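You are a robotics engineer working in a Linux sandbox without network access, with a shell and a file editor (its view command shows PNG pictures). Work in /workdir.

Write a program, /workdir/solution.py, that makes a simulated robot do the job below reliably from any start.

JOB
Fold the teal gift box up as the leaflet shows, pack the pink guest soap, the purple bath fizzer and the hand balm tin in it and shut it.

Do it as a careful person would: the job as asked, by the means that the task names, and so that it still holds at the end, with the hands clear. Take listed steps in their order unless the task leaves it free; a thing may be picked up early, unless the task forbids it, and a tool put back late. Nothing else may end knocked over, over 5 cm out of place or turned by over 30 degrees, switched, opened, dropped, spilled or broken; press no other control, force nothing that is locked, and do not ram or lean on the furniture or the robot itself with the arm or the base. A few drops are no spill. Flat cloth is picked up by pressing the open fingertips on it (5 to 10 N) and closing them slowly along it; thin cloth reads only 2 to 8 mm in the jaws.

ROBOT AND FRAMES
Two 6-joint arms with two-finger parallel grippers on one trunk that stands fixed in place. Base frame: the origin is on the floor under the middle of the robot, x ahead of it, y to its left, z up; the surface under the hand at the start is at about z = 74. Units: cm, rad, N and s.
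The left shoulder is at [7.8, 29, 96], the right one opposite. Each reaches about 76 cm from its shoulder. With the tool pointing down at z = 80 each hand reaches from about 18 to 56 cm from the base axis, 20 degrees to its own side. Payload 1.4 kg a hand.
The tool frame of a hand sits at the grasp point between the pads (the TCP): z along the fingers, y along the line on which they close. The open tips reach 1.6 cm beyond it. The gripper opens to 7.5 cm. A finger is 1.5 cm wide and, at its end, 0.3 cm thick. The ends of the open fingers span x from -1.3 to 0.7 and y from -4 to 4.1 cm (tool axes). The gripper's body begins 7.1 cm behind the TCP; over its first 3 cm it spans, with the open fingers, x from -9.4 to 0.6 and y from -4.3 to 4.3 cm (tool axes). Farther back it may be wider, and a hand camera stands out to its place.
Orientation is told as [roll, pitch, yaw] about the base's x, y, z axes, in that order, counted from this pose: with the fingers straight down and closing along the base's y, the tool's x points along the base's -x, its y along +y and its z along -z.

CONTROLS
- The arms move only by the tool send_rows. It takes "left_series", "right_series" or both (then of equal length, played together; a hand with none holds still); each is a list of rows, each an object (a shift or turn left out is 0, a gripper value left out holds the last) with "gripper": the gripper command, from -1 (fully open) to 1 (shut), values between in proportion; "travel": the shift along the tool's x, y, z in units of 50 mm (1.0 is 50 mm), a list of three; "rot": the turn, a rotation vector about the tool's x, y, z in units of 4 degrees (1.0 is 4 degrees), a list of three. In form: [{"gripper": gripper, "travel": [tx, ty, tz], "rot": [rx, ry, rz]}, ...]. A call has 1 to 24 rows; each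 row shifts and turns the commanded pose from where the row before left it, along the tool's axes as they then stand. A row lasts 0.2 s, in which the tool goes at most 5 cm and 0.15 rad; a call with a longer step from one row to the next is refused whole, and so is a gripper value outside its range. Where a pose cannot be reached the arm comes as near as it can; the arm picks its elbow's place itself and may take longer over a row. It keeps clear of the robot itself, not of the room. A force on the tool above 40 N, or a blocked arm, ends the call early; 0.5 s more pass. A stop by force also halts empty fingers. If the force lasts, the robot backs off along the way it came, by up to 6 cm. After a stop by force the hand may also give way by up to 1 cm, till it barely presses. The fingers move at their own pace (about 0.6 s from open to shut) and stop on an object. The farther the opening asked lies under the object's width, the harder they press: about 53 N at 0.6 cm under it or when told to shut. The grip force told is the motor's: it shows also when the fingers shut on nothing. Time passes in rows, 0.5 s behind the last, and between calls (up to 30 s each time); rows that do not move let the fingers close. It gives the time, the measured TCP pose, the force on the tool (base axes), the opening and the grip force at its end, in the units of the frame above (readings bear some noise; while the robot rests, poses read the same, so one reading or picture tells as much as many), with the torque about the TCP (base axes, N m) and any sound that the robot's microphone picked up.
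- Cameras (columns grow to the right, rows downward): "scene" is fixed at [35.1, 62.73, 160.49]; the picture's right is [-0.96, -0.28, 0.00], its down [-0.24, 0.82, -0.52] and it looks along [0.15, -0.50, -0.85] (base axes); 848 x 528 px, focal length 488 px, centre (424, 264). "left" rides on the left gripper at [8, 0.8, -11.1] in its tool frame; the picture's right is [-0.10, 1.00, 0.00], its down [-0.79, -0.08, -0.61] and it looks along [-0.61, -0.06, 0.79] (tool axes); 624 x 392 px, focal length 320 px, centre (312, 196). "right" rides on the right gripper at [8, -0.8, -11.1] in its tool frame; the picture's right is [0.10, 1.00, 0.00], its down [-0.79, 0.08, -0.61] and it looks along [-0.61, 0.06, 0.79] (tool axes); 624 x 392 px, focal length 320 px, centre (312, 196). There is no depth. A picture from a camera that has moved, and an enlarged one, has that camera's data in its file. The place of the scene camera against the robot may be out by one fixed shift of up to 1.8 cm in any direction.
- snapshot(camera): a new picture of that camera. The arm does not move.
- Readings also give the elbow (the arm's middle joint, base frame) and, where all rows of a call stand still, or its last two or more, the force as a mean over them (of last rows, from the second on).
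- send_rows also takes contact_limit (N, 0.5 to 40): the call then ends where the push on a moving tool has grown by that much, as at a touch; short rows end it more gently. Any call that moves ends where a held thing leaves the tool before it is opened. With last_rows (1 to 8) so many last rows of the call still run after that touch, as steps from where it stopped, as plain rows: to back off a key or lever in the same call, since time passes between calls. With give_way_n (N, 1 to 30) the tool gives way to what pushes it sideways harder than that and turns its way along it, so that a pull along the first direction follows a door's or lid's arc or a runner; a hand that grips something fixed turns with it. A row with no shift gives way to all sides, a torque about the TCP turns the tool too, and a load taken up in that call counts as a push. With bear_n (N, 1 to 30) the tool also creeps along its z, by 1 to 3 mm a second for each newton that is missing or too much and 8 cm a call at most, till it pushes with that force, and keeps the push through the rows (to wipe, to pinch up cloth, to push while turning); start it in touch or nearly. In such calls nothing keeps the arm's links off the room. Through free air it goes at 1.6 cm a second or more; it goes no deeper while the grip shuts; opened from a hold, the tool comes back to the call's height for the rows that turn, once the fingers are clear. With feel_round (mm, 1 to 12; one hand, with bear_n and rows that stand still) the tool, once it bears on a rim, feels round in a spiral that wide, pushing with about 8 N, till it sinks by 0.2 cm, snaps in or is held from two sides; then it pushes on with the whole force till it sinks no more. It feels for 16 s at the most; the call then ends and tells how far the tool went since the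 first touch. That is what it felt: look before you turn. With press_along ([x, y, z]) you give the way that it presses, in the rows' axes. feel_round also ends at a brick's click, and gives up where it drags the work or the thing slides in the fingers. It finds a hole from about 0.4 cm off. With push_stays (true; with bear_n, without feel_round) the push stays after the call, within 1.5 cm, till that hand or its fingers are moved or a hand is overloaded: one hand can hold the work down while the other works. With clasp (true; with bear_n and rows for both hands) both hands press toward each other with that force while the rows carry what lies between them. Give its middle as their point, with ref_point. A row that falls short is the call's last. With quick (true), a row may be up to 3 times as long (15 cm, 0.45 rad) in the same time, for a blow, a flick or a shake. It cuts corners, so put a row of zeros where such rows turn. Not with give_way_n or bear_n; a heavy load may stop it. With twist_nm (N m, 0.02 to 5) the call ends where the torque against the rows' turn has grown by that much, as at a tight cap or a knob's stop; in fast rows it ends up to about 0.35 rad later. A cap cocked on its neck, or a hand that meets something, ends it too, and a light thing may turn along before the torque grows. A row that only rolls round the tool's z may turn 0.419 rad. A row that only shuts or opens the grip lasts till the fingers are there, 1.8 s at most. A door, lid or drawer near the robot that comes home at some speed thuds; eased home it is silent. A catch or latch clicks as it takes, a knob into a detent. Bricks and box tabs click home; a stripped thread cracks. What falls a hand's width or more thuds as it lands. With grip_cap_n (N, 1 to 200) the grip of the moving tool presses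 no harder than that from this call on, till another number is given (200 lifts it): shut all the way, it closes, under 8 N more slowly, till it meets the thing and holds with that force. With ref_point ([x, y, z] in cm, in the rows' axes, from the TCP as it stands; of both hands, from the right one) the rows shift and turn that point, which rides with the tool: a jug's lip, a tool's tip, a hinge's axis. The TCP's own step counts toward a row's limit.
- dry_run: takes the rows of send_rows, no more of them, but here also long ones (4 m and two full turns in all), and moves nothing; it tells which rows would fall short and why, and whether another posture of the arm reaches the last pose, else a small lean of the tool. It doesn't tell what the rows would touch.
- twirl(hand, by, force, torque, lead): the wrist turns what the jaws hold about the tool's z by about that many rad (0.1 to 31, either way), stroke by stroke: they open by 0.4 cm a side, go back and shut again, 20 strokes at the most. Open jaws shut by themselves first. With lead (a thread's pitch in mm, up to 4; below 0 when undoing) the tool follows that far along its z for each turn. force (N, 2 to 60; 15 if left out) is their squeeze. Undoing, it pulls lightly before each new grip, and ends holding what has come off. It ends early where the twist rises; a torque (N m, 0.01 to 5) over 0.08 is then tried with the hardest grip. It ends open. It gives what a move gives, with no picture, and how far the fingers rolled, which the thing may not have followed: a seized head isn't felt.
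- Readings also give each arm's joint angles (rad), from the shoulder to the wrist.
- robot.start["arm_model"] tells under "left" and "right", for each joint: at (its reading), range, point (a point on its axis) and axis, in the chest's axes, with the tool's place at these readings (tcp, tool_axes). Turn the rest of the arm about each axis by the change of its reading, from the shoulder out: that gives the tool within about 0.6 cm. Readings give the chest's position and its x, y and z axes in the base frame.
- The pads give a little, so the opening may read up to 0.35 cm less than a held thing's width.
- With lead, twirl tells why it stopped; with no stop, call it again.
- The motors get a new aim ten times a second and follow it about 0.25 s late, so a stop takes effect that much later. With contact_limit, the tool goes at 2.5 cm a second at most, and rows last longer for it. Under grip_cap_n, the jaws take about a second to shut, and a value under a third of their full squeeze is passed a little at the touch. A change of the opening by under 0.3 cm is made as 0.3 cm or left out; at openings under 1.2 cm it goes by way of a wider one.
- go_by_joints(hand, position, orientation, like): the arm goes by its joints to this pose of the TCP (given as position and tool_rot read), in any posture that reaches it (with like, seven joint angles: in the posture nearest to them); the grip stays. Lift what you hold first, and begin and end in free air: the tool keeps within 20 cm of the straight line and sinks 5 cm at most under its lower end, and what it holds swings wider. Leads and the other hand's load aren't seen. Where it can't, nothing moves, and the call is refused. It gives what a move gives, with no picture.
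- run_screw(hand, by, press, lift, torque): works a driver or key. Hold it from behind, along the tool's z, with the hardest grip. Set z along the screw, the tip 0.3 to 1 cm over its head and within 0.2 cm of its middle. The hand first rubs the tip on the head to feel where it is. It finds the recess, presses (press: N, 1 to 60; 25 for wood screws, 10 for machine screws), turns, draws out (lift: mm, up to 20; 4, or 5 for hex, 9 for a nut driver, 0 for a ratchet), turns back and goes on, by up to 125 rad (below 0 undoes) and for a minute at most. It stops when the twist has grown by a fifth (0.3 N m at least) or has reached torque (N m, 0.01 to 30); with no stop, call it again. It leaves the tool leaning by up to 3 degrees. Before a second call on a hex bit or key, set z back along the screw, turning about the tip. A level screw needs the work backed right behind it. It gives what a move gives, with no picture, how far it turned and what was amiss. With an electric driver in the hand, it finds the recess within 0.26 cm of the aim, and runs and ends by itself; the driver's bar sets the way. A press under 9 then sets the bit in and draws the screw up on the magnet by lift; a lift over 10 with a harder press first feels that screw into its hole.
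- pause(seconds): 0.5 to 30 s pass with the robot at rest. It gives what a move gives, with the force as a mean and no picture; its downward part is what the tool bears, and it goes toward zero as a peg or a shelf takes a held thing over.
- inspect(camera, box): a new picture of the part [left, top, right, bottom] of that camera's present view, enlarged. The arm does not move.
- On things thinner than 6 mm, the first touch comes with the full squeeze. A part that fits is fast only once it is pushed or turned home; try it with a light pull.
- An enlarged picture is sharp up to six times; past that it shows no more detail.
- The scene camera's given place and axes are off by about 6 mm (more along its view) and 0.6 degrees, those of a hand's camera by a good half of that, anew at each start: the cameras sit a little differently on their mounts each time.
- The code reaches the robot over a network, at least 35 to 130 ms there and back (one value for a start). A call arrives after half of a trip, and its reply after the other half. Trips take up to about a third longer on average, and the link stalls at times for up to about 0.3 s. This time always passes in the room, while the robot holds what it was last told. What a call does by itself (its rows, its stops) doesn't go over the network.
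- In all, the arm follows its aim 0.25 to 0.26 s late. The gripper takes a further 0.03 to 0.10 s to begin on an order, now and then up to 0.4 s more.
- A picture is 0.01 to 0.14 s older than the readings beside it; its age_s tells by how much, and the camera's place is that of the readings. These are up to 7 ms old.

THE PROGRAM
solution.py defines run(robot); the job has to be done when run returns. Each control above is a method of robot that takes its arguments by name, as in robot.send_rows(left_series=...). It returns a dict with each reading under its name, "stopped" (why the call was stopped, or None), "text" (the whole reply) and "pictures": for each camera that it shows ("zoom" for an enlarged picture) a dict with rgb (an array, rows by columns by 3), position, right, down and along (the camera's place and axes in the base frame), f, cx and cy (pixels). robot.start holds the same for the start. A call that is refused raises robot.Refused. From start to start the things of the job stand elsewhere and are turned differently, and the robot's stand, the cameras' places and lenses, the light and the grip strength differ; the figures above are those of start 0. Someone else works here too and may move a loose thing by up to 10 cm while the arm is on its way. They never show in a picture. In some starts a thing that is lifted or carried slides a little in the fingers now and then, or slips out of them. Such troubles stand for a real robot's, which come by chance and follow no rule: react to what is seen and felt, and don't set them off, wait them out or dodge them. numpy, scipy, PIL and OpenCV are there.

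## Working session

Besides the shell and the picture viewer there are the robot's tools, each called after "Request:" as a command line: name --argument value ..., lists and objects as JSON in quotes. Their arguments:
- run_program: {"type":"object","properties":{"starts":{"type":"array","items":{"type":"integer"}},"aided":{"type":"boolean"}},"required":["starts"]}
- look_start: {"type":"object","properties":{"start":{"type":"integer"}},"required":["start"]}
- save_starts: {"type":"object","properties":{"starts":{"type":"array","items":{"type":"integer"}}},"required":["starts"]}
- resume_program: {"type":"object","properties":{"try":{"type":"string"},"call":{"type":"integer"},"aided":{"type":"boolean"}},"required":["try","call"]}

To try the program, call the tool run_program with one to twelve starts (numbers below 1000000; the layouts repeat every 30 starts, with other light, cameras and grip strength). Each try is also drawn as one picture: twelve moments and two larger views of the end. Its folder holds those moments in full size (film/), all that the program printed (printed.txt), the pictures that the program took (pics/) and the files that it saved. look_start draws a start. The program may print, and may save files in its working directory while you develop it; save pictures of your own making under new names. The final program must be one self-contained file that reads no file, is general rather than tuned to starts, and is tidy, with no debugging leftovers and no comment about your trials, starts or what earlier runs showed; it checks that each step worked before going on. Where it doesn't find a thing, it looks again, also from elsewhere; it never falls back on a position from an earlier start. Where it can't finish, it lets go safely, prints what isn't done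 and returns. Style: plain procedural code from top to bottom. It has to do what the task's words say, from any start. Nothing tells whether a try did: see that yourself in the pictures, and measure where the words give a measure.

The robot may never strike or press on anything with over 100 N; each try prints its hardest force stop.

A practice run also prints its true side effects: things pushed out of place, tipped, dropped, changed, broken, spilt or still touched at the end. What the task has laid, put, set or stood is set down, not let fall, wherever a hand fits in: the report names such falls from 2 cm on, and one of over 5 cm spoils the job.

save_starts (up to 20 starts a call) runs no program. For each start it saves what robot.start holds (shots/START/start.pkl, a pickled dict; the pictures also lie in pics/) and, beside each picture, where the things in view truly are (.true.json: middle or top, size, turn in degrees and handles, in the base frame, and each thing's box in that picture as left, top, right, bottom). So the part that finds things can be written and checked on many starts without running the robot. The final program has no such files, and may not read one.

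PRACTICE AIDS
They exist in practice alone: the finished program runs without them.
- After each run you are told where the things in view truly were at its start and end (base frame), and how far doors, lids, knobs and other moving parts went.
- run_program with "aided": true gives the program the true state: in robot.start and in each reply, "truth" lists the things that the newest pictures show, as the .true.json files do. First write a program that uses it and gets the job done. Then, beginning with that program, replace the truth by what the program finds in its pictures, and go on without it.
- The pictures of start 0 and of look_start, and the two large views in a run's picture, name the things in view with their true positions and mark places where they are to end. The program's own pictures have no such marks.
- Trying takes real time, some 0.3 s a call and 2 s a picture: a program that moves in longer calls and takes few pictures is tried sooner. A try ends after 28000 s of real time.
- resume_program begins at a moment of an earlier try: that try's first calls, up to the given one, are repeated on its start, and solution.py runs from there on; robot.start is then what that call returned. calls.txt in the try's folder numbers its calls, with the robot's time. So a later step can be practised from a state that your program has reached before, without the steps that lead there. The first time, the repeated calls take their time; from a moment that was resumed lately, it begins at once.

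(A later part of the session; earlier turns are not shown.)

View /tmp/verify.png

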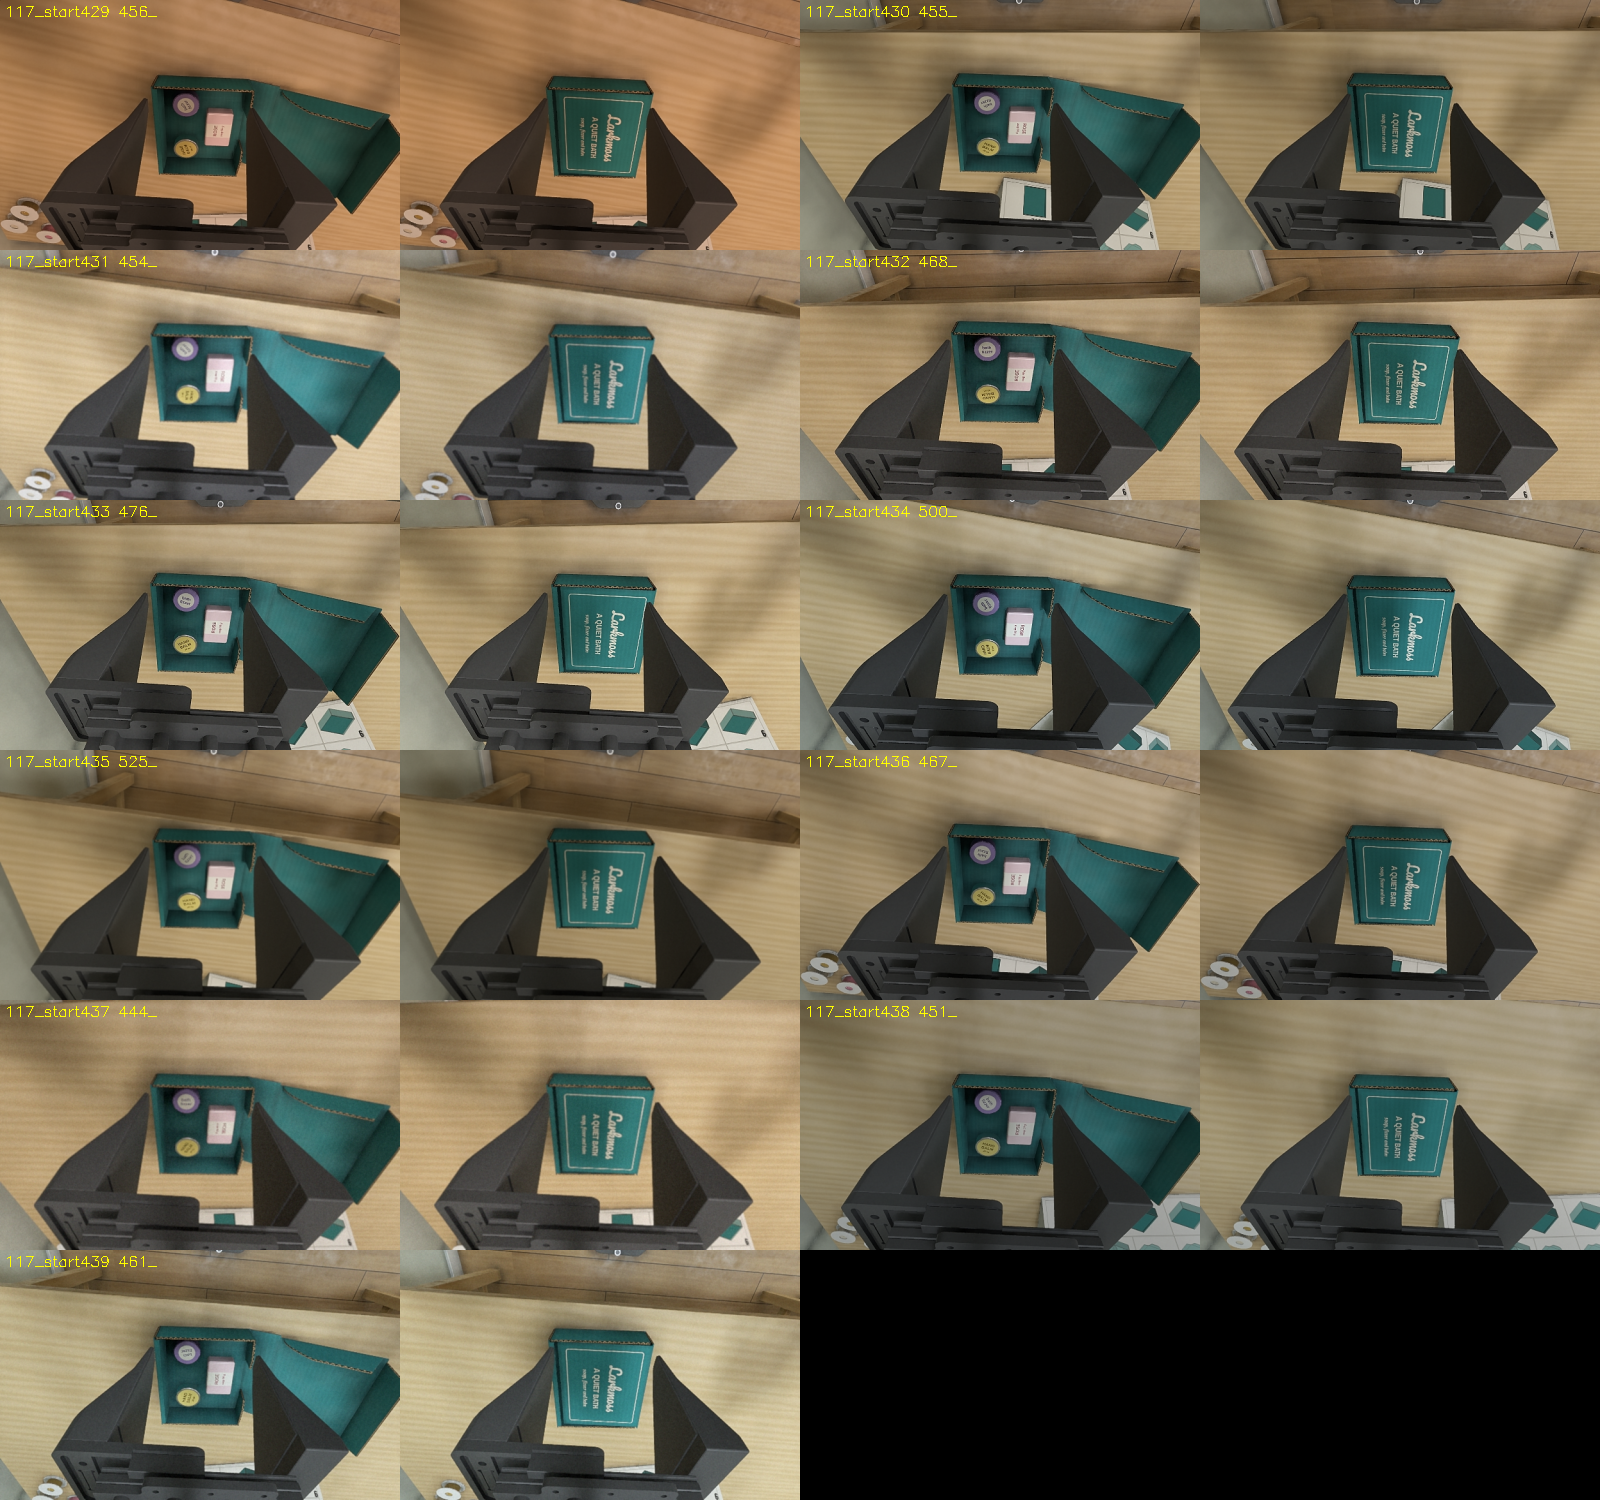

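Request:
run_program --starts '[440,441,442,443,444,445,446,447,448,449]'

```text
start 440: the program ran to its end; ended at 990 s after 460 calls; force stops 0; side effects: none; picture: runs/118_start440/film.png
truly, at the start (base frame, cm): teal gift box middle [41.7, 17.9, 74.1], turned -4.0 degrees; pink guest soap middle [69.2, -14.9, 75.2], turned -91.0 degrees; teal gift box inside top [41.7, 18.0, 74.3], turned -4.0 degrees; purple bath fizzer middle [50.2, -19.8, 75.1], turned -136.0 degrees; hand balm tin middle [59.8, -9.0, 75.0], turned -117.0 degrees; teal gift box left side middle [29.4, 18.8, 74.1], turned to 0.0 degrees (shut 90.0, open 0.0); teal gift box left front ear middle [28.6, 8.0, 74.1], turned to -0.0 degrees (shut 90.0, open 0.0); teal gift box left back ear middle [30.2, 29.5, 74.1], turned to 0.0 degrees (shut 90.0, open 0.0); teal gift box front wall middle [40.9, 7.1, 74.1], turned to -0.0 degrees (shut 90.0, open 0.0); teal gift box wall top middle [40.7, 4.1, 74.1], turned to -0.0 degrees (shut 90.0, open 0.0); teal gift box back wall middle [42.5, 28.7, 74.1], turned to -0.0 degrees (shut 90.0, open 0.0); teal gift box inner wall middle [40.5, 1.1, 74.1], turned to -0.0 degrees (shut 90.0, open 0.0); teal gift box left lid wing middle [32.1, 40.1, 74.1], turned to 0.0 degrees (shut 90.0, open 0.0); teal gift box right side middle [54.0, 17.0, 74.1], turned to 0.0 degrees (shut 90.0, open 0.0); teal gift box right front ear middle [53.2, 6.2, 74.1], turned to -0.0 degrees (shut 90.0, open 0.0); teal gift box lid middle [43.2, 38.9, 74.1], turned to 0.0 degrees (shut 90.0, open 0.0)
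truly, at the end (base frame, cm): teal gift box left lid wing middle [32.5, -6.4, 77.1], turned to 98.4 degrees (shut 90.0, open 0.0); teal gift box left side middle [31.8, -6.9, 76.8], turned to 89.7 degrees (shut 90.0, open 0.0); teal gift box lid middle [41.4, -5.6, 79.1], turned to 94.7 degrees (shut 90.0, open 0.0); teal gift box left back ear middle [34.3, 1.1, 76.8], turned to 89.5 degrees (shut 90.0, open 0.0); teal gift box wall top middle [41.9, -14.1, 79.4], turned to 93.7 degrees (shut 90.0, open 0.0); teal gift box inner wall middle [41.9, -13.8, 76.8], turned to 85.5 degrees (shut 90.0, open 0.0); teal gift box lid flap middle [41.9, -13.3, 76.6], turned to 85.1 degrees (shut 90.0, open 0.0); teal gift box front wall middle [41.9, -14.5, 76.8], turned to 89.5 degrees (shut 90.0, open 0.0); teal gift box back wall middle [41.0, 1.9, 76.8], turned to 87.8 degrees (shut 90.0, open 0.0); teal gift box right side middle [51.1, -5.7, 76.8], turned to 89.9 degrees (shut 90.0, open 0.0)
truly, parts that move: teal gift box left side turns from 90 (shut) to 0 (open) degrees: 0 at the start, 0 to 161.5 on the way, 89.7 at the end; teal gift box left front ear turns from 90 (shut) to 0 (open) degrees: -0 at the start, -78.9 to 150.2 on the way, 89.6 at the end; teal gift box left back ear turns from 90 (shut) to 0 (open) degrees: 0 at the start, -78.9 to 155.3 on the way, 89.5 at the end; teal gift box front wall turns from 90 (shut) to 0 (open) degrees: -0 at the start, -1 to 90.5 on the way, 89.5 at the end; teal gift box wall top turns from 90 (shut) to 0 (open) degrees: -0 at the start, -0.1 to 97.2 on the way, 93.7 at the end; teal gift box back wall turns from 90 (shut) to 0 (open) degrees: -0 at the start, -1.5 to 90.5 on the way, 87.8 at the end; teal gift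 box inner wall turns from 90 (shut) to 0 (open) degrees: -0 at the start, -0 to 108.1 on the way, 85.5 at the end; teal gift box left lid wing turns from 90 (shut) to 0 (open) degrees: 0 at the start, 0 to 171.9 on the way, 98.4 at the end
The box is folded, packed and shut.

start 441: the program ran to its end; ended at 938 s after 442 calls; force stops 0; side effects: none; picture: runs/118_start441/film.png
truly, at the start (base frame, cm): teal gift box middle [35.2, 19.5, 74.1], turned 8.0 degrees; pink guest soap middle [36.6, -5.5, 75.2], turned 88.0 degrees; teal gift box inside top [35.1, 19.7, 74.3], turned 8.0 degrees; purple bath fizzer middle [33.4, -14.9, 75.1], turned 147.0 degrees; hand balm tin middle [55.6, 2.2, 75.0], turned -141.0 degrees; teal gift box left side middle [23.0, 17.8, 74.1], turned to 0.0 degrees (shut 90.0, open 0.0); teal gift box left front ear middle [24.5, 7.1, 74.1], turned to -0.0 degrees (shut 90.0, open 0.0); teal gift box front wall middle [36.7, 8.8, 74.1], turned to -0.0 degrees (shut 90.0, open 0.0); teal gift box left back ear middle [21.5, 28.4, 74.1], turned to 0.0 degrees (shut 90.0, open 0.0); teal gift box back wall middle [33.6, 30.2, 74.1], turned to -0.0 degrees (shut 90.0, open 0.0); teal gift box wall top middle [37.1, 5.9, 74.1], turned to -0.0 degrees (shut 90.0, open 0.0); teal gift box inner wall middle [37.6, 3.0, 74.1], turned to -0.0 degrees (shut 90.0, open 0.0); teal gift box right side middle [47.4, 21.3, 74.1], turned to 0.0 degrees (shut 90.0, open 0.0); teal gift box right front ear middle [48.9, 10.6, 74.1], turned to -0.0 degrees (shut 90.0, open 0.0); teal gift box right back ear middle [45.8, 31.9, 74.1], turned to 0.0 degrees (shut 90.0, open 0.0); teal gift box left lid wing middle [21.0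, 39.2, 74.1], turned to 0.0 degrees (shut 90.0, open 0.0)
truly, at the end (base frame, cm): teal gift box left lid wing middle [32.3, -5.8, 77.1], turned to 98.5 degrees (shut 90.0, open 0.0); teal gift box left side middle [31.6, -6.3, 76.8], turned to 89.7 degrees (shut 90.0, open 0.0); teal gift box lid middle [41.2, -5.0, 79.2], turned to 94.4 degrees (shut 90.0, open 0.0); teal gift box left back ear middle [34.0, 1.7, 76.8], turned to 89.5 degrees (shut 90.0, open 0.0); teal gift box wall top middle [41.7, -13.6, 79.4], turned to 91.0 degrees (shut 90.0, open 0.0); teal gift box inner wall middle [41.7, -13.2, 76.8], turned to 88.2 degrees (shut 90.0, open 0.0); teal gift box lid flap middle [41.7, -12.7, 76.7], turned to 85.4 degrees (shut 90.0, open 0.0); teal gift box front wall middle [41.8, -13.9, 76.8], turned to 89.5 degrees (shut 90.0, open 0.0); teal gift box back wall middle [40.7, 2.5, 76.8], turned to 87.8 degrees (shut 90.0, open 0.0); teal gift box right side middle [50.9, -5.1, 76.8], turned to 89.7 degrees (shut 90.0, open 0.0)
truly, parts that move: teal gift box left side turns from 90 (shut) to 0 (open) degrees: 0 at the start, 0 to 161.6 on the way, 89.7 at the end; teal gift box left front ear turns from 90 (shut) to 0 (open) degrees: -0 at the start, -78.9 to 156.5 on the way, 89.6 at the end; teal gift box front wall turns from 90 (shut) to 0 (open) degrees: -0 at the start, -0.8 to 90.5 on the way, 89.5 at the end; teal gift box left back ear turns from 90 (shut) to 0 (open) degrees: 0 at the start, -78.9 to 156.5 on the way, 89.5 at the end; teal gift box back wall turns from 90 (shut) to 0 (open) degrees: -0 at the start, -1.2 to 90.5 on the way, 87.8 at the end; teal gift box wall top turns from 90 (shut) to 0 (open) degrees: -0 at the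 start, -0.1 to 97.7 on the way, 91 at the end; teal gift box inner wall turns from 90 (shut) to 0 (open) degrees: -0 at the start, -0 to 104.8 on the way, 88.2 at the end; teal gift box right side turns from 90 (shut) to 0 (open) degrees: 0 at the start, 0 to 161.7 on the way, 89.7 at the end
Trouble with starting a crease of the lid: stopped in row 11 (right hand): the held thing left the tool; the commanded pose is now the measured one.
The box is folded, packed and shut.

start 442: the program ran to its end; ended at 913 s after 434 calls; force stops 0; side effects: none; picture: runs/118_start442/film.png
truly, at the start (base frame, cm): teal gift box middle [48.4, 14.4, 74.1], turned 10.0 degrees; pink guest soap middle [63.4, -15.8, 75.2], turned -111.0 degrees; teal gift box inside top [48.4, 14.6, 74.3], turned 10.0 degrees; purple bath fizzer middle [35.4, -20.5, 75.1], turned -90.0 degrees; hand balm tin middle [54.4, -21.8, 75.0], turned 154.0 degrees; teal gift box left side middle [36.3, 12.3, 74.1], turned to 0.0 degrees (shut 90.0, open 0.0); teal gift box left back ear middle [34.4, 22.9, 74.1], turned to 0.0 degrees (shut 90.0, open 0.0); teal gift box left front ear middle [38.1, 1.7, 74.1], turned to -0.0 degrees (shut 90.0, open 0.0); teal gift box back wall middle [46.5, 25.1, 74.1], turned to -0.0 degrees (shut 90.0, open 0.0); teal gift box left lid wing middle [33.6, 33.6, 74.1], turned to 0.0 degrees (shut 90.0, open 0.0); teal gift box front wall middle [50.3, 3.7, 74.1], turned to -0.0 degrees (shut 90.0, open 0.0); teal gift box inner wall middle [51.3, -2.1, 74.1], turned to -0.0 degrees (shut 90.0, open 0.0); teal gift box wall top middle [50.8, 0.8, 74.1], turned to -0.0 degrees (shut 90.0, open 0.0); teal gift box lid middle [44.8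, 35.2, 74.1], turned to 0.0 degrees (shut 90.0, open 0.0); teal gift box right side middle [60.5, 16.5, 74.1], turned to 0.0 degrees (shut 90.0, open 0.0); teal gift box right back ear middle [58.7, 27.1, 74.1], turned to 0.0 degrees (shut 90.0, open 0.0)
truly, at the end (base frame, cm): teal gift box left lid wing middle [33.0, -5.8, 77.1], turned to 98.5 degrees (shut 90.0, open 0.0); teal gift box left side middle [32.3, -6.3, 76.8], turned to 89.7 degrees (shut 90.0, open 0.0); teal gift box lid middle [41.9, -4.9, 79.2], turned to 94.3 degrees (shut 90.0, open 0.0); teal gift box left back ear middle [34.7, 1.7, 76.8], turned to 89.5 degrees (shut 90.0, open 0.0); teal gift box wall top middle [42.5, -13.5, 79.4], turned to 93.5 degrees (shut 90.0, open 0.0); teal gift box lid flap middle [42.4, -12.6, 76.7], turned to 85.4 degrees (shut 90.0, open 0.0); teal gift box inner wall middle [42.5, -13.1, 76.8], turned to 85.7 degrees (shut 90.0, open 0.0); teal gift box front wall middle [42.5, -13.8, 76.8], turned to 89.5 degrees (shut 90.0, open 0.0); teal gift box back wall middle [41.3, 2.6, 76.8], turned to 87.8 degrees (shut 90.0, open 0.0); teal gift box right side middle [51.5, -5.0, 76.8], turned to 90.1 degrees (shut 90.0, open 0.0)
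truly, parts that move: teal gift box left side turns from 90 (shut) to 0 (open) degrees: 0 at the start, 0 to 161.5 on the way, 89.7 at the end; teal gift box left back ear turns from 90 (shut) to 0 (open) degrees: 0 at the start, -78.9 to 147.8 on the way, 89.5 at the end; teal gift box left front ear turns from 90 (shut) to 0 (open) degrees: -0 at the start, -78.9 to 148.7 on the way, 89.6 at the end; teal gift box back wall turns from 90 (shut) to 0 (open) degrees: -0 at the start, -1.1 to 90.5 on the way, 87.8 at the end; teal gift box left lid wing turns from 90 (shut) to 0 (open) degrees: 0 at the start, 0 to 172 on the way, 98.5 at the end; teal gift box front wall turns from 90 (shut) to 0 (open) degrees: -0 at the start, -0.4 to 90.5 on the way, 89.5 at the end; teal gift box inner wall turns from 90 (shut) to 0 (open) degrees: -0 at the start, -0 to 108.6 on the way, 85.7 at the end; teal gift box wall top turns from 90 (shut) to 0 (open) degrees: -0 at the start, -0.2 to 97.6 on the way, 93.5 at the end
The box is folded, packed and shut.

start 443: the program ran to its end; ended at 937 s after 429 calls; force stops 0; side effects: none; picture: runs/118_start443/film.png
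truly, at the start (base frame, cm): teal gift box middle [39.5, 10.1, 74.1], turned 6.0 degrees; pink guest soap middle [33.9, -23.6, 75.2], turned -65.0 degrees; teal gift box inside top [39.5, 10.2, 74.3], turned 6.0 degrees; purple bath fizzer middle [59.4, -30.0, 75.1], turned -101.0 degrees; hand balm tin middle [61.6, -11.7, 75.0], turned 159.0 degrees; teal gift box inner wall middle [41.1, -6.6, 74.1], turned to -0.0 degrees (shut 90.0, open 0.0); teal gift box wall top middle [40.9, -3.7, 74.1], turned to -0.0 degrees (shut 90.0, open 0.0); teal gift box left side middle [27.3, 8.9, 74.1], turned to 0.0 degrees (shut 90.0, open 0.0); teal gift box left front ear middle [28.3, -1.8, 74.1], turned to -0.0 degrees (shut 90.0, open 0.0); teal gift box front wall middle [40.6, -0.7, 74.1], turned to -0.0 degrees (shut 90.0, open 0.0); teal gift box left back ear middle [26.3, 19.6, 74.1], turned to 0.0 degrees (shut 90.0, open 0.0); teal gift box back wall middle [38.5, 20.8, 74.1], turned to -0.0 degrees (shut 90.0, open 0.0); teal gift box right front ear middle [52.8, 0.5, 74.1], turned to -0.0 degrees (shut 90.0, open 0.0); teal gift box left lid wing middle [26.3, 30.3, 74.1], turned to 0.0 degrees (shut 90.0, open 0.0); teal gift box lid middle [37.5, 31.1, 74.1], turned to 0.0 degrees (shut 90.0, open 0.0); teal gift box right side middle [51.8, 11.2, 74.1], turned to 0.0 degrees (shut 90.0, open 0.0)
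truly, at the end (base frame, cm): teal gift box left lid wing middle [32.8, -5.9, 77.1], turned to 98.7 degrees (shut 90.0, open 0.0); teal gift box left side middle [32.0, -6.4, 76.8], turned to 89.7 degrees (shut 90.0, open 0.0); teal gift box lid middle [41.6, -5.0, 79.1], turned to 94.5 degrees (shut 90.0, open 0.0); teal gift box left back ear middle [34.4, 1.6, 76.8], turned to 89.5 degrees (shut 90.0, open 0.0); teal gift box wall top middle [42.2, -13.6, 79.4], turned to 93.4 degrees (shut 90.0, open 0.0); teal gift box inner wall middle [42.2, -13.2, 76.8], turned to 85.8 degrees (shut 90.0, open 0.0); teal gift box lid flap middle [42.2, -12.7, 76.6], turned to 85.2 degrees (shut 90.0, open 0.0); teal gift box front wall middle [42.3, -13.9, 76.8], turned to 89.5 degrees (shut 90.0, open 0.0); teal gift box back wall middle [41.1, 2.5, 76.8], turned to 87.8 degrees (shut 90.0, open 0.0); teal gift box right side middle [51.3, -5.0, 76.8], turned to 89.7 degrees (shut 90.0, open 0.0)
truly, parts that move: teal gift box inner wall turns from 90 (shut) to 0 (open) degrees: -0 at the start, -0 to 108.5 on the way, 85.8 at the end; teal gift box wall top turns from 90 (shut) to 0 (open) degrees: -0 at the start, -0.1 to 97.7 on the way, 93.4 at the end; teal gift box left side turns from 90 (shut) to 0 (open) degrees: 0 at the start, 0 to 161.4 on the way, 89.7 at the end; teal gift box left front ear turns from 90 (shut) to 0 (open) degrees: -0 at the start, -78.9 to 148.1 on the way, 89.6 at the end; teal gift box front wall turns from 90 (shut) to 0 (open) degrees: -0 at the start, -1.2 to 90.5 on the way, 89.5 at the end; teal gift box left back ear turns from 90 (shut) to 0 (open) degrees: 0 at the start, -78.9 to 158.3 on the way, 89.5 at the end; teal gift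 box back wall turns from 90 (shut) to 0 (open) degrees: -0 at the start, -0.8 to 90.5 on the way, 87.8 at the end; teal gift box right front ear turns from 90 (shut) to 0 (open) degrees: -0 at the start, -78.9 to 119.5 on the way, 89.6 at the end
The box is folded, packed and shut.

start 444: the program ran to its end; ended at 743 s after 367 calls; force stops 0; side effects: none; picture: runs/118_start444/film.png
truly, at the start (base frame, cm): teal gift box middle [37.8, 15.4, 74.1], turned -11.0 degrees; pink guest soap middle [31.9, -9.1, 75.2], turned -78.0 degrees; teal gift box inside top [37.9, 15.6, 74.3], turned -11.0 degrees; purple bath fizzer middle [23.6, -4.3, 75.1], turned 38.0 degrees; hand balm tin middle [47.2, -12.9, 75.0], turned 87.0 degrees; teal gift box left side middle [25.7, 17.7, 74.1], turned to 0.0 degrees (shut 90.0, open 0.0); teal gift box left front ear middle [23.8, 7.1, 74.1], turned to -0.0 degrees (shut 90.0, open 0.0); teal gift box front wall middle [35.9, 4.8, 74.1], turned to -0.0 degrees (shut 90.0, open 0.0); teal gift box wall top middle [35.3, 1.8, 74.1], turned to -0.0 degrees (shut 90.0, open 0.0); teal gift box left back ear middle [27.7, 28.2, 74.1], turned to 0.0 degrees (shut 90.0, open 0.0); teal gift box back wall middle [39.8, 26.1, 74.1], turned to -0.0 degrees (shut 90.0, open 0.0); teal gift box inner wall middle [34.8, -1.0, 74.1], turned to -0.0 degrees (shut 90.0, open 0.0); teal gift box right side middle [50.0, 13.2, 74.1], turned to 0.0 degrees (shut 90.0, open 0.0); teal gift box right front ear middle [48.0, 2.6, 74.1], turned to -0.0 degrees (shut 90.0, open 0.0); teal gift box right back ear middle [51.9, 23.8, 74.1], turned to 0.0 degrees (shut 90.0, open 0.0); teal gift box left lid wing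 middle [30.7, 38.6, 74.1], turned to 0.0 degrees (shut 90.0, open 0.0)
truly, at the end (base frame, cm): teal gift box middle [41.6, -0.4, 74.2], turned -7.0 degrees; pink guest soap middle [45.7, -37.2, 75.2], turned -180.0 degrees; teal gift box inside top [41.6, -0.2, 74.3], turned -7.0 degrees; purple bath fizzer middle [35.8, -37.3, 75.1], turned -35.0 degrees; hand balm tin middle [55.7, -37.5, 75.0], turned 76.0 degrees; teal gift box left front ear middle [33.3, -8.4, 77.0], turned to 67.3 degrees (shut 90.0, open 0.0); teal gift box left side middle [31.7, 0.8, 76.8], turned to 84.5 degrees (shut 90.0, open 0.0); teal gift box inner wall middle [40.0, -13.2, 78.6], turned to 39.5 degrees (shut 90.0, open 0.0); teal gift box left lid wing middle [33.0, 22.3, 74.2], turned to 1.1 degrees (shut 90.0, open 0.0); teal gift box left back ear middle [35.6, 8.5, 77.1], turned to 85.5 degrees (shut 90.0, open 0.0); teal gift box wall top middle [39.9, -13.7, 75.8], turned to 52.3 degrees (shut 90.0, open 0.0); teal gift box front wall middle [40.3, -11.1, 74.8], turned to 14.0 degrees (shut 90.0, open 0.0); teal gift box right front ear middle [47.2, -9.2, 76.8], turned to 85.9 degrees (shut 90.0, open 0.0); teal gift box lid middle [44.2, 20.6, 74.2], turned to -0.0 degrees (shut 90.0, open 0.0); teal gift box back wall middle [42.9, 10.4, 74.2], turned to 0.0 degrees (shut 90.0, open 0.0); teal gift box lid flap middle [45.4, 30.3, 74.2], turned to 0.3 degrees (shut 90.0, open 0.0)
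truly, parts that move: teal gift box left side turns from 90 (shut) to 0 (open) degrees: 0 at the start, 0 to 161.6 on the way, 84.5 at the end; teal gift box left front ear turns from 90 (shut) to 0 (open) degrees: -0 at the start, -78.9 to 149.9 on the way, 67.3 at the end; teal gift box front wall turns from 90 (shut) to 0 (open) degrees: -0 at the start, -1.4 to 90.5 on the way, 14 at the end; teal gift box wall top turns from 90 (shut) to 0 (open) degrees: -0 at the start, -0 to 97.4 on the way, 52.3 at the end; teal gift box left back ear turns from 90 (shut) to 0 (open) degrees: 0 at the start, -78.9 to 158.9 on the way, 85.5 at the end; teal gift box back wall turns from 90 (shut) to 0 (open) degrees: -0 at the start, -1 to 1.5 on the way, 0 at the end; teal gift box inner wall turns from 90 (shut) to 0 (open) degrees: -0 at the start, -0 to 111.9 on the way, 39.5 at the end; teal gift box right side turns from 90 (shut) to 0 (open) degrees: 0 at the start, 0 to 161.7 on the way, 90.8 at the end
Trouble with the front wall: the tabs didn't click.
Trouble with the front wall: the inner wall didn't come down.
Trouble with the front wall: the inner wall didn't come down.
Trouble with the front wall: the inner wall didn't come down.
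Stopped, since the front wall didn't work. Not done: the front wall, the lid's creases, packing, shutting the box.

start 445: the program ran to its end; ended at 1030 s after 478 calls; force stops 0; side effects: none; picture: runs/118_start445/film.png
truly, at the start (base frame, cm): teal gift box middle [44.9, 13.3, 74.1], turned -144.0 degrees; pink guest soap middle [27.4, -7.6, 75.2], turned -153.0 degrees; teal gift box inside top [45.0, 13.2, 74.3], turned -144.0 degrees; purple bath fizzer middle [34.6, -16.2, 75.1], turned -174.0 degrees; hand balm tin middle [42.9, -24.4, 75.0], turned -143.0 degrees; teal gift box right lid wing middle [48.4, -10.6, 74.1], turned to 0.0 degrees (shut 90.0, open 0.0); teal gift box right back ear middle [41.3, -2.6, 74.1], turned to 0.0 degrees (shut 90.0, open 0.0); teal gift box right front ear middle [28.6, 14.8, 74.1], turned to -0.0 degrees (shut 90.0, open 0.0); teal gift box right side middle [34.9, 6.1, 74.1], turned to 0.0 degrees (shut 90.0, open 0.0); teal gift box front wall middle [38.5, 22.1, 74.1], turned to -0.0 degrees (shut 90.0, open 0.0); teal gift box wall top middle [36.8, 24.5, 74.1], turned to -0.0 degrees (shut 90.0, open 0.0); teal gift box inner wall middle [35.1, 26.9, 74.1], turned to -0.0 degrees (shut 90.0, open 0.0); teal gift box lid middle [57.3, -3.8, 74.1], turned to 0.0 degrees (shut 90.0, open 0.0); teal gift box back wall middle [51.3, 4.6, 74.1], turned to -0.0 degrees (shut 90.0, open 0.0); teal gift box lid flap middle [63.1, -11.7, 74.1], turned to 0.0 degrees (shut 90.0, open 0.0); teal gift box left front ear middle [48.5, 29.3, 74.1], turned to -0.0 degrees (shut 90.0, open 0.0)
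truly, at the end (base frame, cm): teal gift box left lid wing middle [32.1, -6.4, 77.3], turned to 98.4 degrees (shut 90.0, open 0.0); teal gift box left side middle [31.3, -6.9, 76.8], turned to 89.7 degrees (shut 90.0, open 0.0); teal gift box lid middle [40.9, -5.5, 79.3], turned to 93.5 degrees (shut 90.0, open 0.0); teal gift box left back ear middle [33.7, 1.2, 76.8], turned to 89.5 degrees (shut 90.0, open 0.0); teal gift box wall top middle [41.5, -14.1, 79.5], turned to 89.9 degrees (shut 90.0, open 0.0); teal gift box lid flap middle [41.4, -13.2, 76.9], turned to 86.3 degrees (shut 90.0, open 0.0); teal gift box inner wall middle [41.5, -13.7, 76.8], turned to 89.3 degrees (shut 90.0, open 0.0); teal gift box front wall middle [41.5, -14.4, 76.8], turned to 89.5 degrees (shut 90.0, open 0.0); teal gift box back wall middle [40.4, 2.0, 76.8], turned to 87.7 degrees (shut 90.0, open 0.0); teal gift box right side middle [50.6, -5.6, 76.8], turned to 89.9 degrees (shut 90.0, open 0.0)
truly, parts that move: teal gift box right lid wing turns from 90 (shut) to 0 (open) degrees: 0 at the start, 0 to 172 on the way, 99.1 at the end; teal gift box right back ear turns from 90 (shut) to 0 (open) degrees: 0 at the start, -78.9 to 115.4 on the way, 89.5 at the end; teal gift box right front ear turns from 90 (shut) to 0 (open) degrees: -0 at the start, -78.9 to 119.5 on the way, 89.6 at the end; teal gift box right side turns from 90 (shut) to 0 (open) degrees: 0 at the start, 0 to 161.6 on the way, 89.9 at the end; teal gift box front wall turns from 90 (shut) to 0 (open) degrees: -0 at the start, -0.6 to 90.5 on the way, 89.5 at the end; teal gift box wall top turns from 90 (shut) to 0 (open) degrees: -0 at the start, -0.1 to 97.4 on the way, 89.9 at the end; teal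 gift box inner wall turns from 90 (shut) to 0 (open) degrees: -0 at the start, -0 to 109.1 on the way, 89.3 at the end; teal gift box lid turns from 90 (shut) to 0 (open) degrees: 0 at the start, -0.9 to 94.6 on the way, 93.5 at the end
The box is folded, packed and shut.

start 446: the program ran to its end; ended at 933 s after 430 calls; force stops 0; side effects: none; picture: runs/118_start446/film.png
truly, at the start (base frame, cm): teal gift box middle [50.8, 4.2, 74.1], turned 9.0 degrees; pink guest soap middle [41.8, -34.9, 75.2], turned 50.0 degrees; teal gift box inside top [50.7, 4.4, 74.3], turned 9.0 degrees; purple bath fizzer middle [25.2, -24.2, 75.1], turned 33.0 degrees; hand balm tin middle [59.9, -20.6, 75.0], turned 75.0 degrees; teal gift box left back ear middle [36.9, 12.9, 74.1], turned to 0.0 degrees (shut 90.0, open 0.0); teal gift box left side middle [38.6, 2.3, 74.1], turned to 0.0 degrees (shut 90.0, open 0.0); teal gift box left lid wing middle [36.3, 23.7, 74.1], turned to 0.0 degrees (shut 90.0, open 0.0); teal gift box back wall middle [49.1, 14.9, 74.1], turned to -0.0 degrees (shut 90.0, open 0.0); teal gift box left front ear middle [40.3, -8.3, 74.1], turned to -0.0 degrees (shut 90.0, open 0.0); teal gift box lid middle [47.5, 25.1, 74.1], turned to 0.0 degrees (shut 90.0, open 0.0); teal gift box front wall middle [52.4, -6.5, 74.1], turned to -0.0 degrees (shut 90.0, open 0.0); teal gift box inner wall middle [53.4, -12.3, 74.1], turned to -0.0 degrees (shut 90.0, open 0.0); teal gift box wall top middle [52.9, -9.4, 74.1], turned to -0.0 degrees (shut 90.0, open 0.0); teal gift box lid flap middle [46.0, 34.8, 74.1], turned to 0.0 degrees (shut 90.0, open 0.0); teal gift box right back ear middle [61.2, 16.7, 74.1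], turned to 0.0 degrees (shut 90.0, open 0.0)
truly, at the end (base frame, cm): teal gift box left lid wing middle [32.0, -6.6, 77.1], turned to 98.7 degrees (shut 90.0, open 0.0); teal gift box left side middle [31.2, -7.1, 76.8], turned to 89.7 degrees (shut 90.0, open 0.0); teal gift box lid middle [40.9, -6.0, 79.1], turned to 94.6 degrees (shut 90.0, open 0.0); teal gift box left back ear middle [33.9, 0.9, 76.8], turned to 89.5 degrees (shut 90.0, open 0.0); teal gift box wall top middle [41.2, -14.5, 79.4], turned to 93.3 degrees (shut 90.0, open 0.0); teal gift box inner wall middle [41.2, -14.1, 76.8], turned to 86.0 degrees (shut 90.0, open 0.0); teal gift box lid flap middle [41.2, -13.7, 76.6], turned to 85.1 degrees (shut 90.0, open 0.0); teal gift box front wall middle [41.2, -14.8, 76.8], turned to 89.5 degrees (shut 90.0, open 0.0); teal gift box back wall middle [40.6, 1.6, 76.8], turned to 87.8 degrees (shut 90.0, open 0.0); teal gift box right side middle [50.5, -6.3, 76.8], turned to 89.8 degrees (shut 90.0, open 0.0)
truly, parts that move: teal gift box left back ear turns from 90 (shut) to 0 (open) degrees: 0 at the start, -78.9 to 160 on the way, 89.5 at the end; teal gift box left side turns from 90 (shut) to 0 (open) degrees: 0 at the start, 0 to 161.7 on the way, 89.7 at the end; teal gift box left lid wing turns from 90 (shut) to 0 (open) degrees: 0 at the start, 0 to 171.9 on the way, 98.7 at the end; teal gift box back wall turns from 90 (shut) to 0 (open) degrees: -0 at the start, -1.5 to 90.5 on the way, 87.8 at the end; teal gift box left front ear turns from 90 (shut) to 0 (open) degrees: -0 at the start, -78.9 to 149.8 on the way, 89.6 at the end; teal gift box lid turns from 90 (shut) to 0 (open) degrees: 0 at the start, -1.1 to 94.7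 on the way, 94.6 at the end; teal gift box front wall turns from 90 (shut) to 0 (open) degrees: -0 at the start, -2.7 to 90.5 on the way, 89.5 at the end; teal gift box inner wall turns from 90 (shut) to 0 (open) degrees: -0 at the start, -0 to 107.9 on the way, 86 at the end
The box is folded, packed and shut.

start 447: the program ran to its end; ended at 944 s after 452 calls; force stops 0; side effects: none; picture: runs/118_start447/film.png
truly, at the start (base frame, cm): teal gift box middle [48.4, 14.4, 74.1], turned 21.0 degrees; pink guest soap middle [41.1, -20.1, 75.2], turned -31.0 degrees; teal gift box inside top [48.3, 14.6, 74.3], turned 21.0 degrees; purple bath fizzer middle [37.8, -9.7, 75.1], turned 126.0 degrees; hand balm tin middle [64.0, -11.6, 75.0], turned 118.0 degrees; teal gift box left back ear middle [33.0, 19.9, 74.1], turned to 0.0 degrees (shut 90.0, open 0.0); teal gift box left side middle [36.9, 9.9, 74.1], turned to 0.0 degrees (shut 90.0, open 0.0); teal gift box back wall middle [44.4, 24.5, 74.1], turned to -0.0 degrees (shut 90.0, open 0.0); teal gift box left lid wing middle [30.0, 30.2, 74.1], turned to 0.0 degrees (shut 90.0, open 0.0); teal gift box left front ear middle [40.9, -0.1, 74.1], turned to -0.0 degrees (shut 90.0, open 0.0); teal gift box lid middle [40.6, 34.1, 74.1], turned to -0.0 degrees (shut 90.0, open 0.0); teal gift box front wall middle [52.3, 4.3, 74.1], turned to -0.0 degrees (shut 90.0, open 0.0); teal gift box right back ear middle [55.9, 28.9, 74.1], turned to 0.0 degrees (shut 90.0, open 0.0); teal gift box lid flap middle [37.0, 43.2, 74.1], turned to 0.0 degrees (shut 90.0, open 0.0); teal gift box right side middle [59.8, 18.9, 74.1], turned to -0.0 degrees (shut 90.0, open 0.0); teal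 gift box wall top middle [53.4, 1.5, 74.1], turned to -0.0 degrees (shut 90.0, open 0.0)
truly, at the end (base frame, cm): teal gift box left lid wing middle [32.6, -6.2, 77.1], turned to 98.7 degrees (shut 90.0, open 0.0); teal gift box left side middle [31.9, -6.7, 76.8], turned to 89.7 degrees (shut 90.0, open 0.0); teal gift box left back ear middle [34.4, 1.3, 76.8], turned to 89.5 degrees (shut 90.0, open 0.0); teal gift box lid middle [41.5, -5.4, 79.1], turned to 94.6 degrees (shut 90.0, open 0.0); teal gift box wall top middle [42.0, -14.0, 79.4], turned to 91.1 degrees (shut 90.0, open 0.0); teal gift box inner wall middle [42.0, -13.6, 76.8], turned to 88.2 degrees (shut 90.0, open 0.0); teal gift box lid flap middle [41.9, -13.2, 76.6], turned to 85.2 degrees (shut 90.0, open 0.0); teal gift box front wall middle [42.0, -14.3, 76.8], turned to 89.5 degrees (shut 90.0, open 0.0); teal gift box back wall middle [41.0, 2.1, 76.8], turned to 87.8 degrees (shut 90.0, open 0.0); teal gift box right side middle [51.2, -5.6, 76.8], turned to 90.1 degrees (shut 90.0, open 0.0)
truly, parts that move: teal gift box left back ear turns from 90 (shut) to 0 (open) degrees: 0 at the start, -78.9 to 150.7 on the way, 89.5 at the end; teal gift box left side turns from 90 (shut) to 0 (open) degrees: 0 at the start, 0 to 161.5 on the way, 89.7 at the end; teal gift box back wall turns from 90 (shut) to 0 (open) degrees: -0 at the start, -0.9 to 90.5 on the way, 87.8 at the end; teal gift box left lid wing turns from 90 (shut) to 0 (open) degrees: 0 at the start, 0 to 172 on the way, 98.7 at the end; teal gift box left front ear turns from 90 (shut) to 0 (open) degrees: -0 at the start, -78.9 to 148.4 on the way, 89.6 at the end; teal gift box lid turns from 90 (shut) to 0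 (open) degrees: -0 at the start, -1.4 to 94.7 on the way, 94.6 at the end; teal gift box front wall turns from 90 (shut) to 0 (open) degrees: -0 at the start, -1.9 to 90.5 on the way, 89.5 at the end; teal gift box right back ear turns from 90 (shut) to 0 (open) degrees: 0 at the start, -78.9 to 116.1 on the way, 89.5 at the end
Trouble with the soap: it isn't in the fingers.
The box is folded, packed and shut.

start 448: the program ran to its end; ended at 961 s after 449 calls; force stops 0; side effects: none; picture: runs/118_start448/film.png
truly, at the start (base frame, cm): teal gift box middle [39.7, 27.4, 74.1], turned 31.0 degrees; pink guest soap middle [34.3, -5.8, 75.2], turned -86.0 degrees; teal gift box inside top [39.6, 27.5, 74.3], turned 31.0 degrees; purple bath fizzer middle [47.7, -1.5, 75.1], turned 93.0 degrees; hand balm tin middle [63.7, 10.9, 75.0], turned 24.0 degrees; teal gift box left front ear middle [34.8, 11.8, 74.1], turned to -0.0 degrees (shut 90.0, open 0.0); teal gift box left back ear middle [23.6, 30.2, 74.1], turned to 0.0 degrees (shut 90.0, open 0.0); teal gift box left side middle [29.2, 21.0, 74.1], turned to 0.0 degrees (shut 90.0, open 0.0); teal gift box back wall middle [34.1, 36.6, 74.1], turned to -0.0 degrees (shut 90.0, open 0.0); teal gift box left lid wing middle [19.0, 39.9, 74.1], turned to 0.0 degrees (shut 90.0, open 0.0); teal gift box lid middle [28.8, 45.5, 74.1], turned to -0.0 degrees (shut 90.0, open 0.0); teal gift box front wall middle [45.3, 18.1, 74.1], turned to -0.0 degrees (shut 90.0, open 0.0); teal gift box inner wall middle [48.4, 13.0, 74.1], turned to -0.0 degrees (shut 90.0, open 0.0); teal gift box wall top middle [46.9, 15.5, 74.1], turned to -0.0 degrees (shut 90.0, open 0.0); teal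 gift box right back ear middle [44.7, 42.9, 74.1], turned to 0.0 degrees (shut 90.0, open 0.0); teal gift box right side middle [50.3, 33.7, 74.1], turned to -0.0 degrees (shut 90.0, open 0.0)
truly, at the end (base frame, cm): teal gift box left lid wing middle [32.2, -6.2, 77.1], turned to 98.4 degrees (shut 90.0, open 0.0); teal gift box left side middle [31.5, -6.7, 76.8], turned to 89.7 degrees (shut 90.0, open 0.0); teal gift box lid middle [41.1, -5.4, 79.1], turned to 94.5 degrees (shut 90.0, open 0.0); teal gift box left back ear middle [33.9, 1.3, 76.8], turned to 89.5 degrees (shut 90.0, open 0.0); teal gift box wall top middle [41.6, -13.9, 79.4], turned to 91.4 degrees (shut 90.0, open 0.0); teal gift box inner wall middle [41.6, -13.5, 76.8], turned to 87.8 degrees (shut 90.0, open 0.0); teal gift box lid flap middle [41.6, -13.1, 76.6], turned to 85.3 degrees (shut 90.0, open 0.0); teal gift box front wall middle [41.7, -14.2, 76.8], turned to 89.5 degrees (shut 90.0, open 0.0); teal gift box back wall middle [40.6, 2.2, 76.8], turned to 87.8 degrees (shut 90.0, open 0.0); teal gift box right side middle [50.8, -5.4, 76.8], turned to 89.7 degrees (shut 90.0, open 0.0)
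truly, parts that move: teal gift box left front ear turns from 90 (shut) to 0 (open) degrees: -0 at the start, -78.9 to 149.4 on the way, 89.6 at the end; teal gift box left back ear turns from 90 (shut) to 0 (open) degrees: 0 at the start, -78.9 to 158.8 on the way, 89.5 at the end; teal gift box left side turns from 90 (shut) to 0 (open) degrees: 0 at the start, 0 to 161.6 on the way, 89.7 at the end; teal gift box back wall turns from 90 (shut) to 0 (open) degrees: -0 at the start, -1.4 to 90.5 on the way, 87.8 at the end; teal gift box left lid wing turns from 90 (shut) to 0 (open) degrees: 0 at the start, 0 to 172 on the way, 98.4 at the end; teal gift box lid turns from 90 (shut) to 0 (open) degrees: -0 at the start, -1.3 to 94.5 on the way, 94.5 at the end; teal gift box front wall turns from 90 (shut) to 0 (open) degrees: -0 at the start, -0.6 to 90.5 on the way, 89.5 at the end; teal gift box inner wall turns from 90 (shut) to 0 (open) degrees: -0 at the start, -0 to 108.9 on the way, 87.8 at the end
The box is folded, packed and shut.

start 449: the program ran to its end; ended at 917 s after 442 calls; force stops 0; side effects: none; picture: runs/118_start449/film.png
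truly, at the start (base frame, cm): teal gift box middle [43.9, -1.7, 74.1], turned -25.0 degrees; pink guest soap middle [37.7, -25.6, 75.2], turned -85.0 degrees; teal gift box inside top [43.9, -1.6, 74.3], turned -25.0 degrees; purple bath fizzer middle [50.9, -35.9, 75.1], turned -27.0 degrees; hand balm tin middle [62.8, -25.0, 75.0], turned -106.0 degrees; teal gift box left side middle [32.7, 3.5, 74.1], turned to 0.0 degrees (shut 90.0, open 0.0); teal gift box inner wall middle [36.8, -16.9, 74.1], turned to -0.0 degrees (shut 90.0, open 0.0); teal gift box wall top middle [38.0, -14.2, 74.1], turned to -0.0 degrees (shut 90.0, open 0.0); teal gift box left front ear middle [28.2, -6.2, 74.1], turned to -0.0 degrees (shut 90.0, open 0.0); teal gift box left back ear middle [37.3, 13.2, 74.1], turned to 0.0 degrees (shut 90.0, open 0.0); teal gift box front wall middle [39.3, -11.5, 74.1], turned to -0.0 degrees (shut 90.0, open 0.0); teal gift box right front ear middle [50.4, -16.7, 74.1], turned to -0.0 degrees (shut 90.0, open 0.0); teal gift box back wall middle [48.5, 8.1, 74.1], turned to -0.0 degrees (shut 90.0, open 0.0); teal gift box left lid wing middle [42.8, 22.5, 74.1], turned to 0.0 degrees (shut 90.0, open 0.0); teal gift box lid middle [52.9, 17.4, 74.1], turned to 0.0 degrees (shut 90.0, open 0.0); teal gift box right side middle [55.0, -7.0, 74.1], turned to 0.0 degrees (shut 90.0, open 0.0)
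truly, at the end (base frame, cm): teal gift box middle [42.1, -5.1, 74.1], turned 4.0 degrees; teal gift box left lid wing middle [33.2, -5.3, 77.1], turned to 98.2 degrees (shut 90.0, open 0.0); teal gift box left side middle [32.5, -5.8, 76.8], turned to 89.7 degrees (shut 90.0, open 0.0); teal gift box lid middle [42.1, -4.4, 79.1], turned to 94.7 degrees (shut 90.0, open 0.0); teal gift box left back ear middle [34.8, 2.2, 76.8], turned to 89.5 degrees (shut 90.0, open 0.0); teal gift box wall top middle [42.7, -13.0, 79.4], turned to 93.8 degrees (shut 90.0, open 0.0); teal gift box inner wall middle [42.6, -12.6, 76.8], turned to 85.5 degrees (shut 90.0, open 0.0); teal gift box lid flap middle [42.6, -12.1, 76.6], turned to 85.0 degrees (shut 90.0, open 0.0); teal gift box front wall middle [42.7, -13.3, 76.8], turned to 89.5 degrees (shut 90.0, open 0.0); teal gift box back wall middle [41.5, 3.1, 76.8], turned to 87.8 degrees (shut 90.0, open 0.0); teal gift box right side middle [51.7, -4.4, 76.8], turned to 89.8 degrees (shut 90.0, open 0.0)
truly, parts that move: teal gift box left side turns from 90 (shut) to 0 (open) degrees: 0 at the start, 0 to 161.5 on the way, 89.7 at the end; teal gift box inner wall turns from 90 (shut) to 0 (open) degrees: -0 at the start, -0 to 111.4 on the way, 85.5 at the end; teal gift box wall top turns from 90 (shut) to 0 (open) degrees: -0 at the start, -0.1 to 98.3 on the way, 93.8 at the end; teal gift box left front ear turns from 90 (shut) to 0 (open) degrees: -0 at the start, -78.9 to 147.9 on the way, 89.6 at the end; teal gift box left back ear turns from 90 (shut) to 0 (open) degrees: 0 at the start, -78.9 to 157.4 on the way, 89.5 at the end; teal gift box front wall turns from 90 (shut) to 0 (open) degrees: -0 at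 the start, -2.2 to 90.6 on the way, 89.5 at the end; teal gift box right front ear turns from 90 (shut) to 0 (open) degrees: -0 at the start, -78.9 to 118.4 on the way, 89.6 at the end; teal gift box back wall turns from 90 (shut) to 0 (open) degrees: -0 at the start, -1.3 to 90.5 on the way, 87.8 at the end
The box is folded, packed and shut.
```

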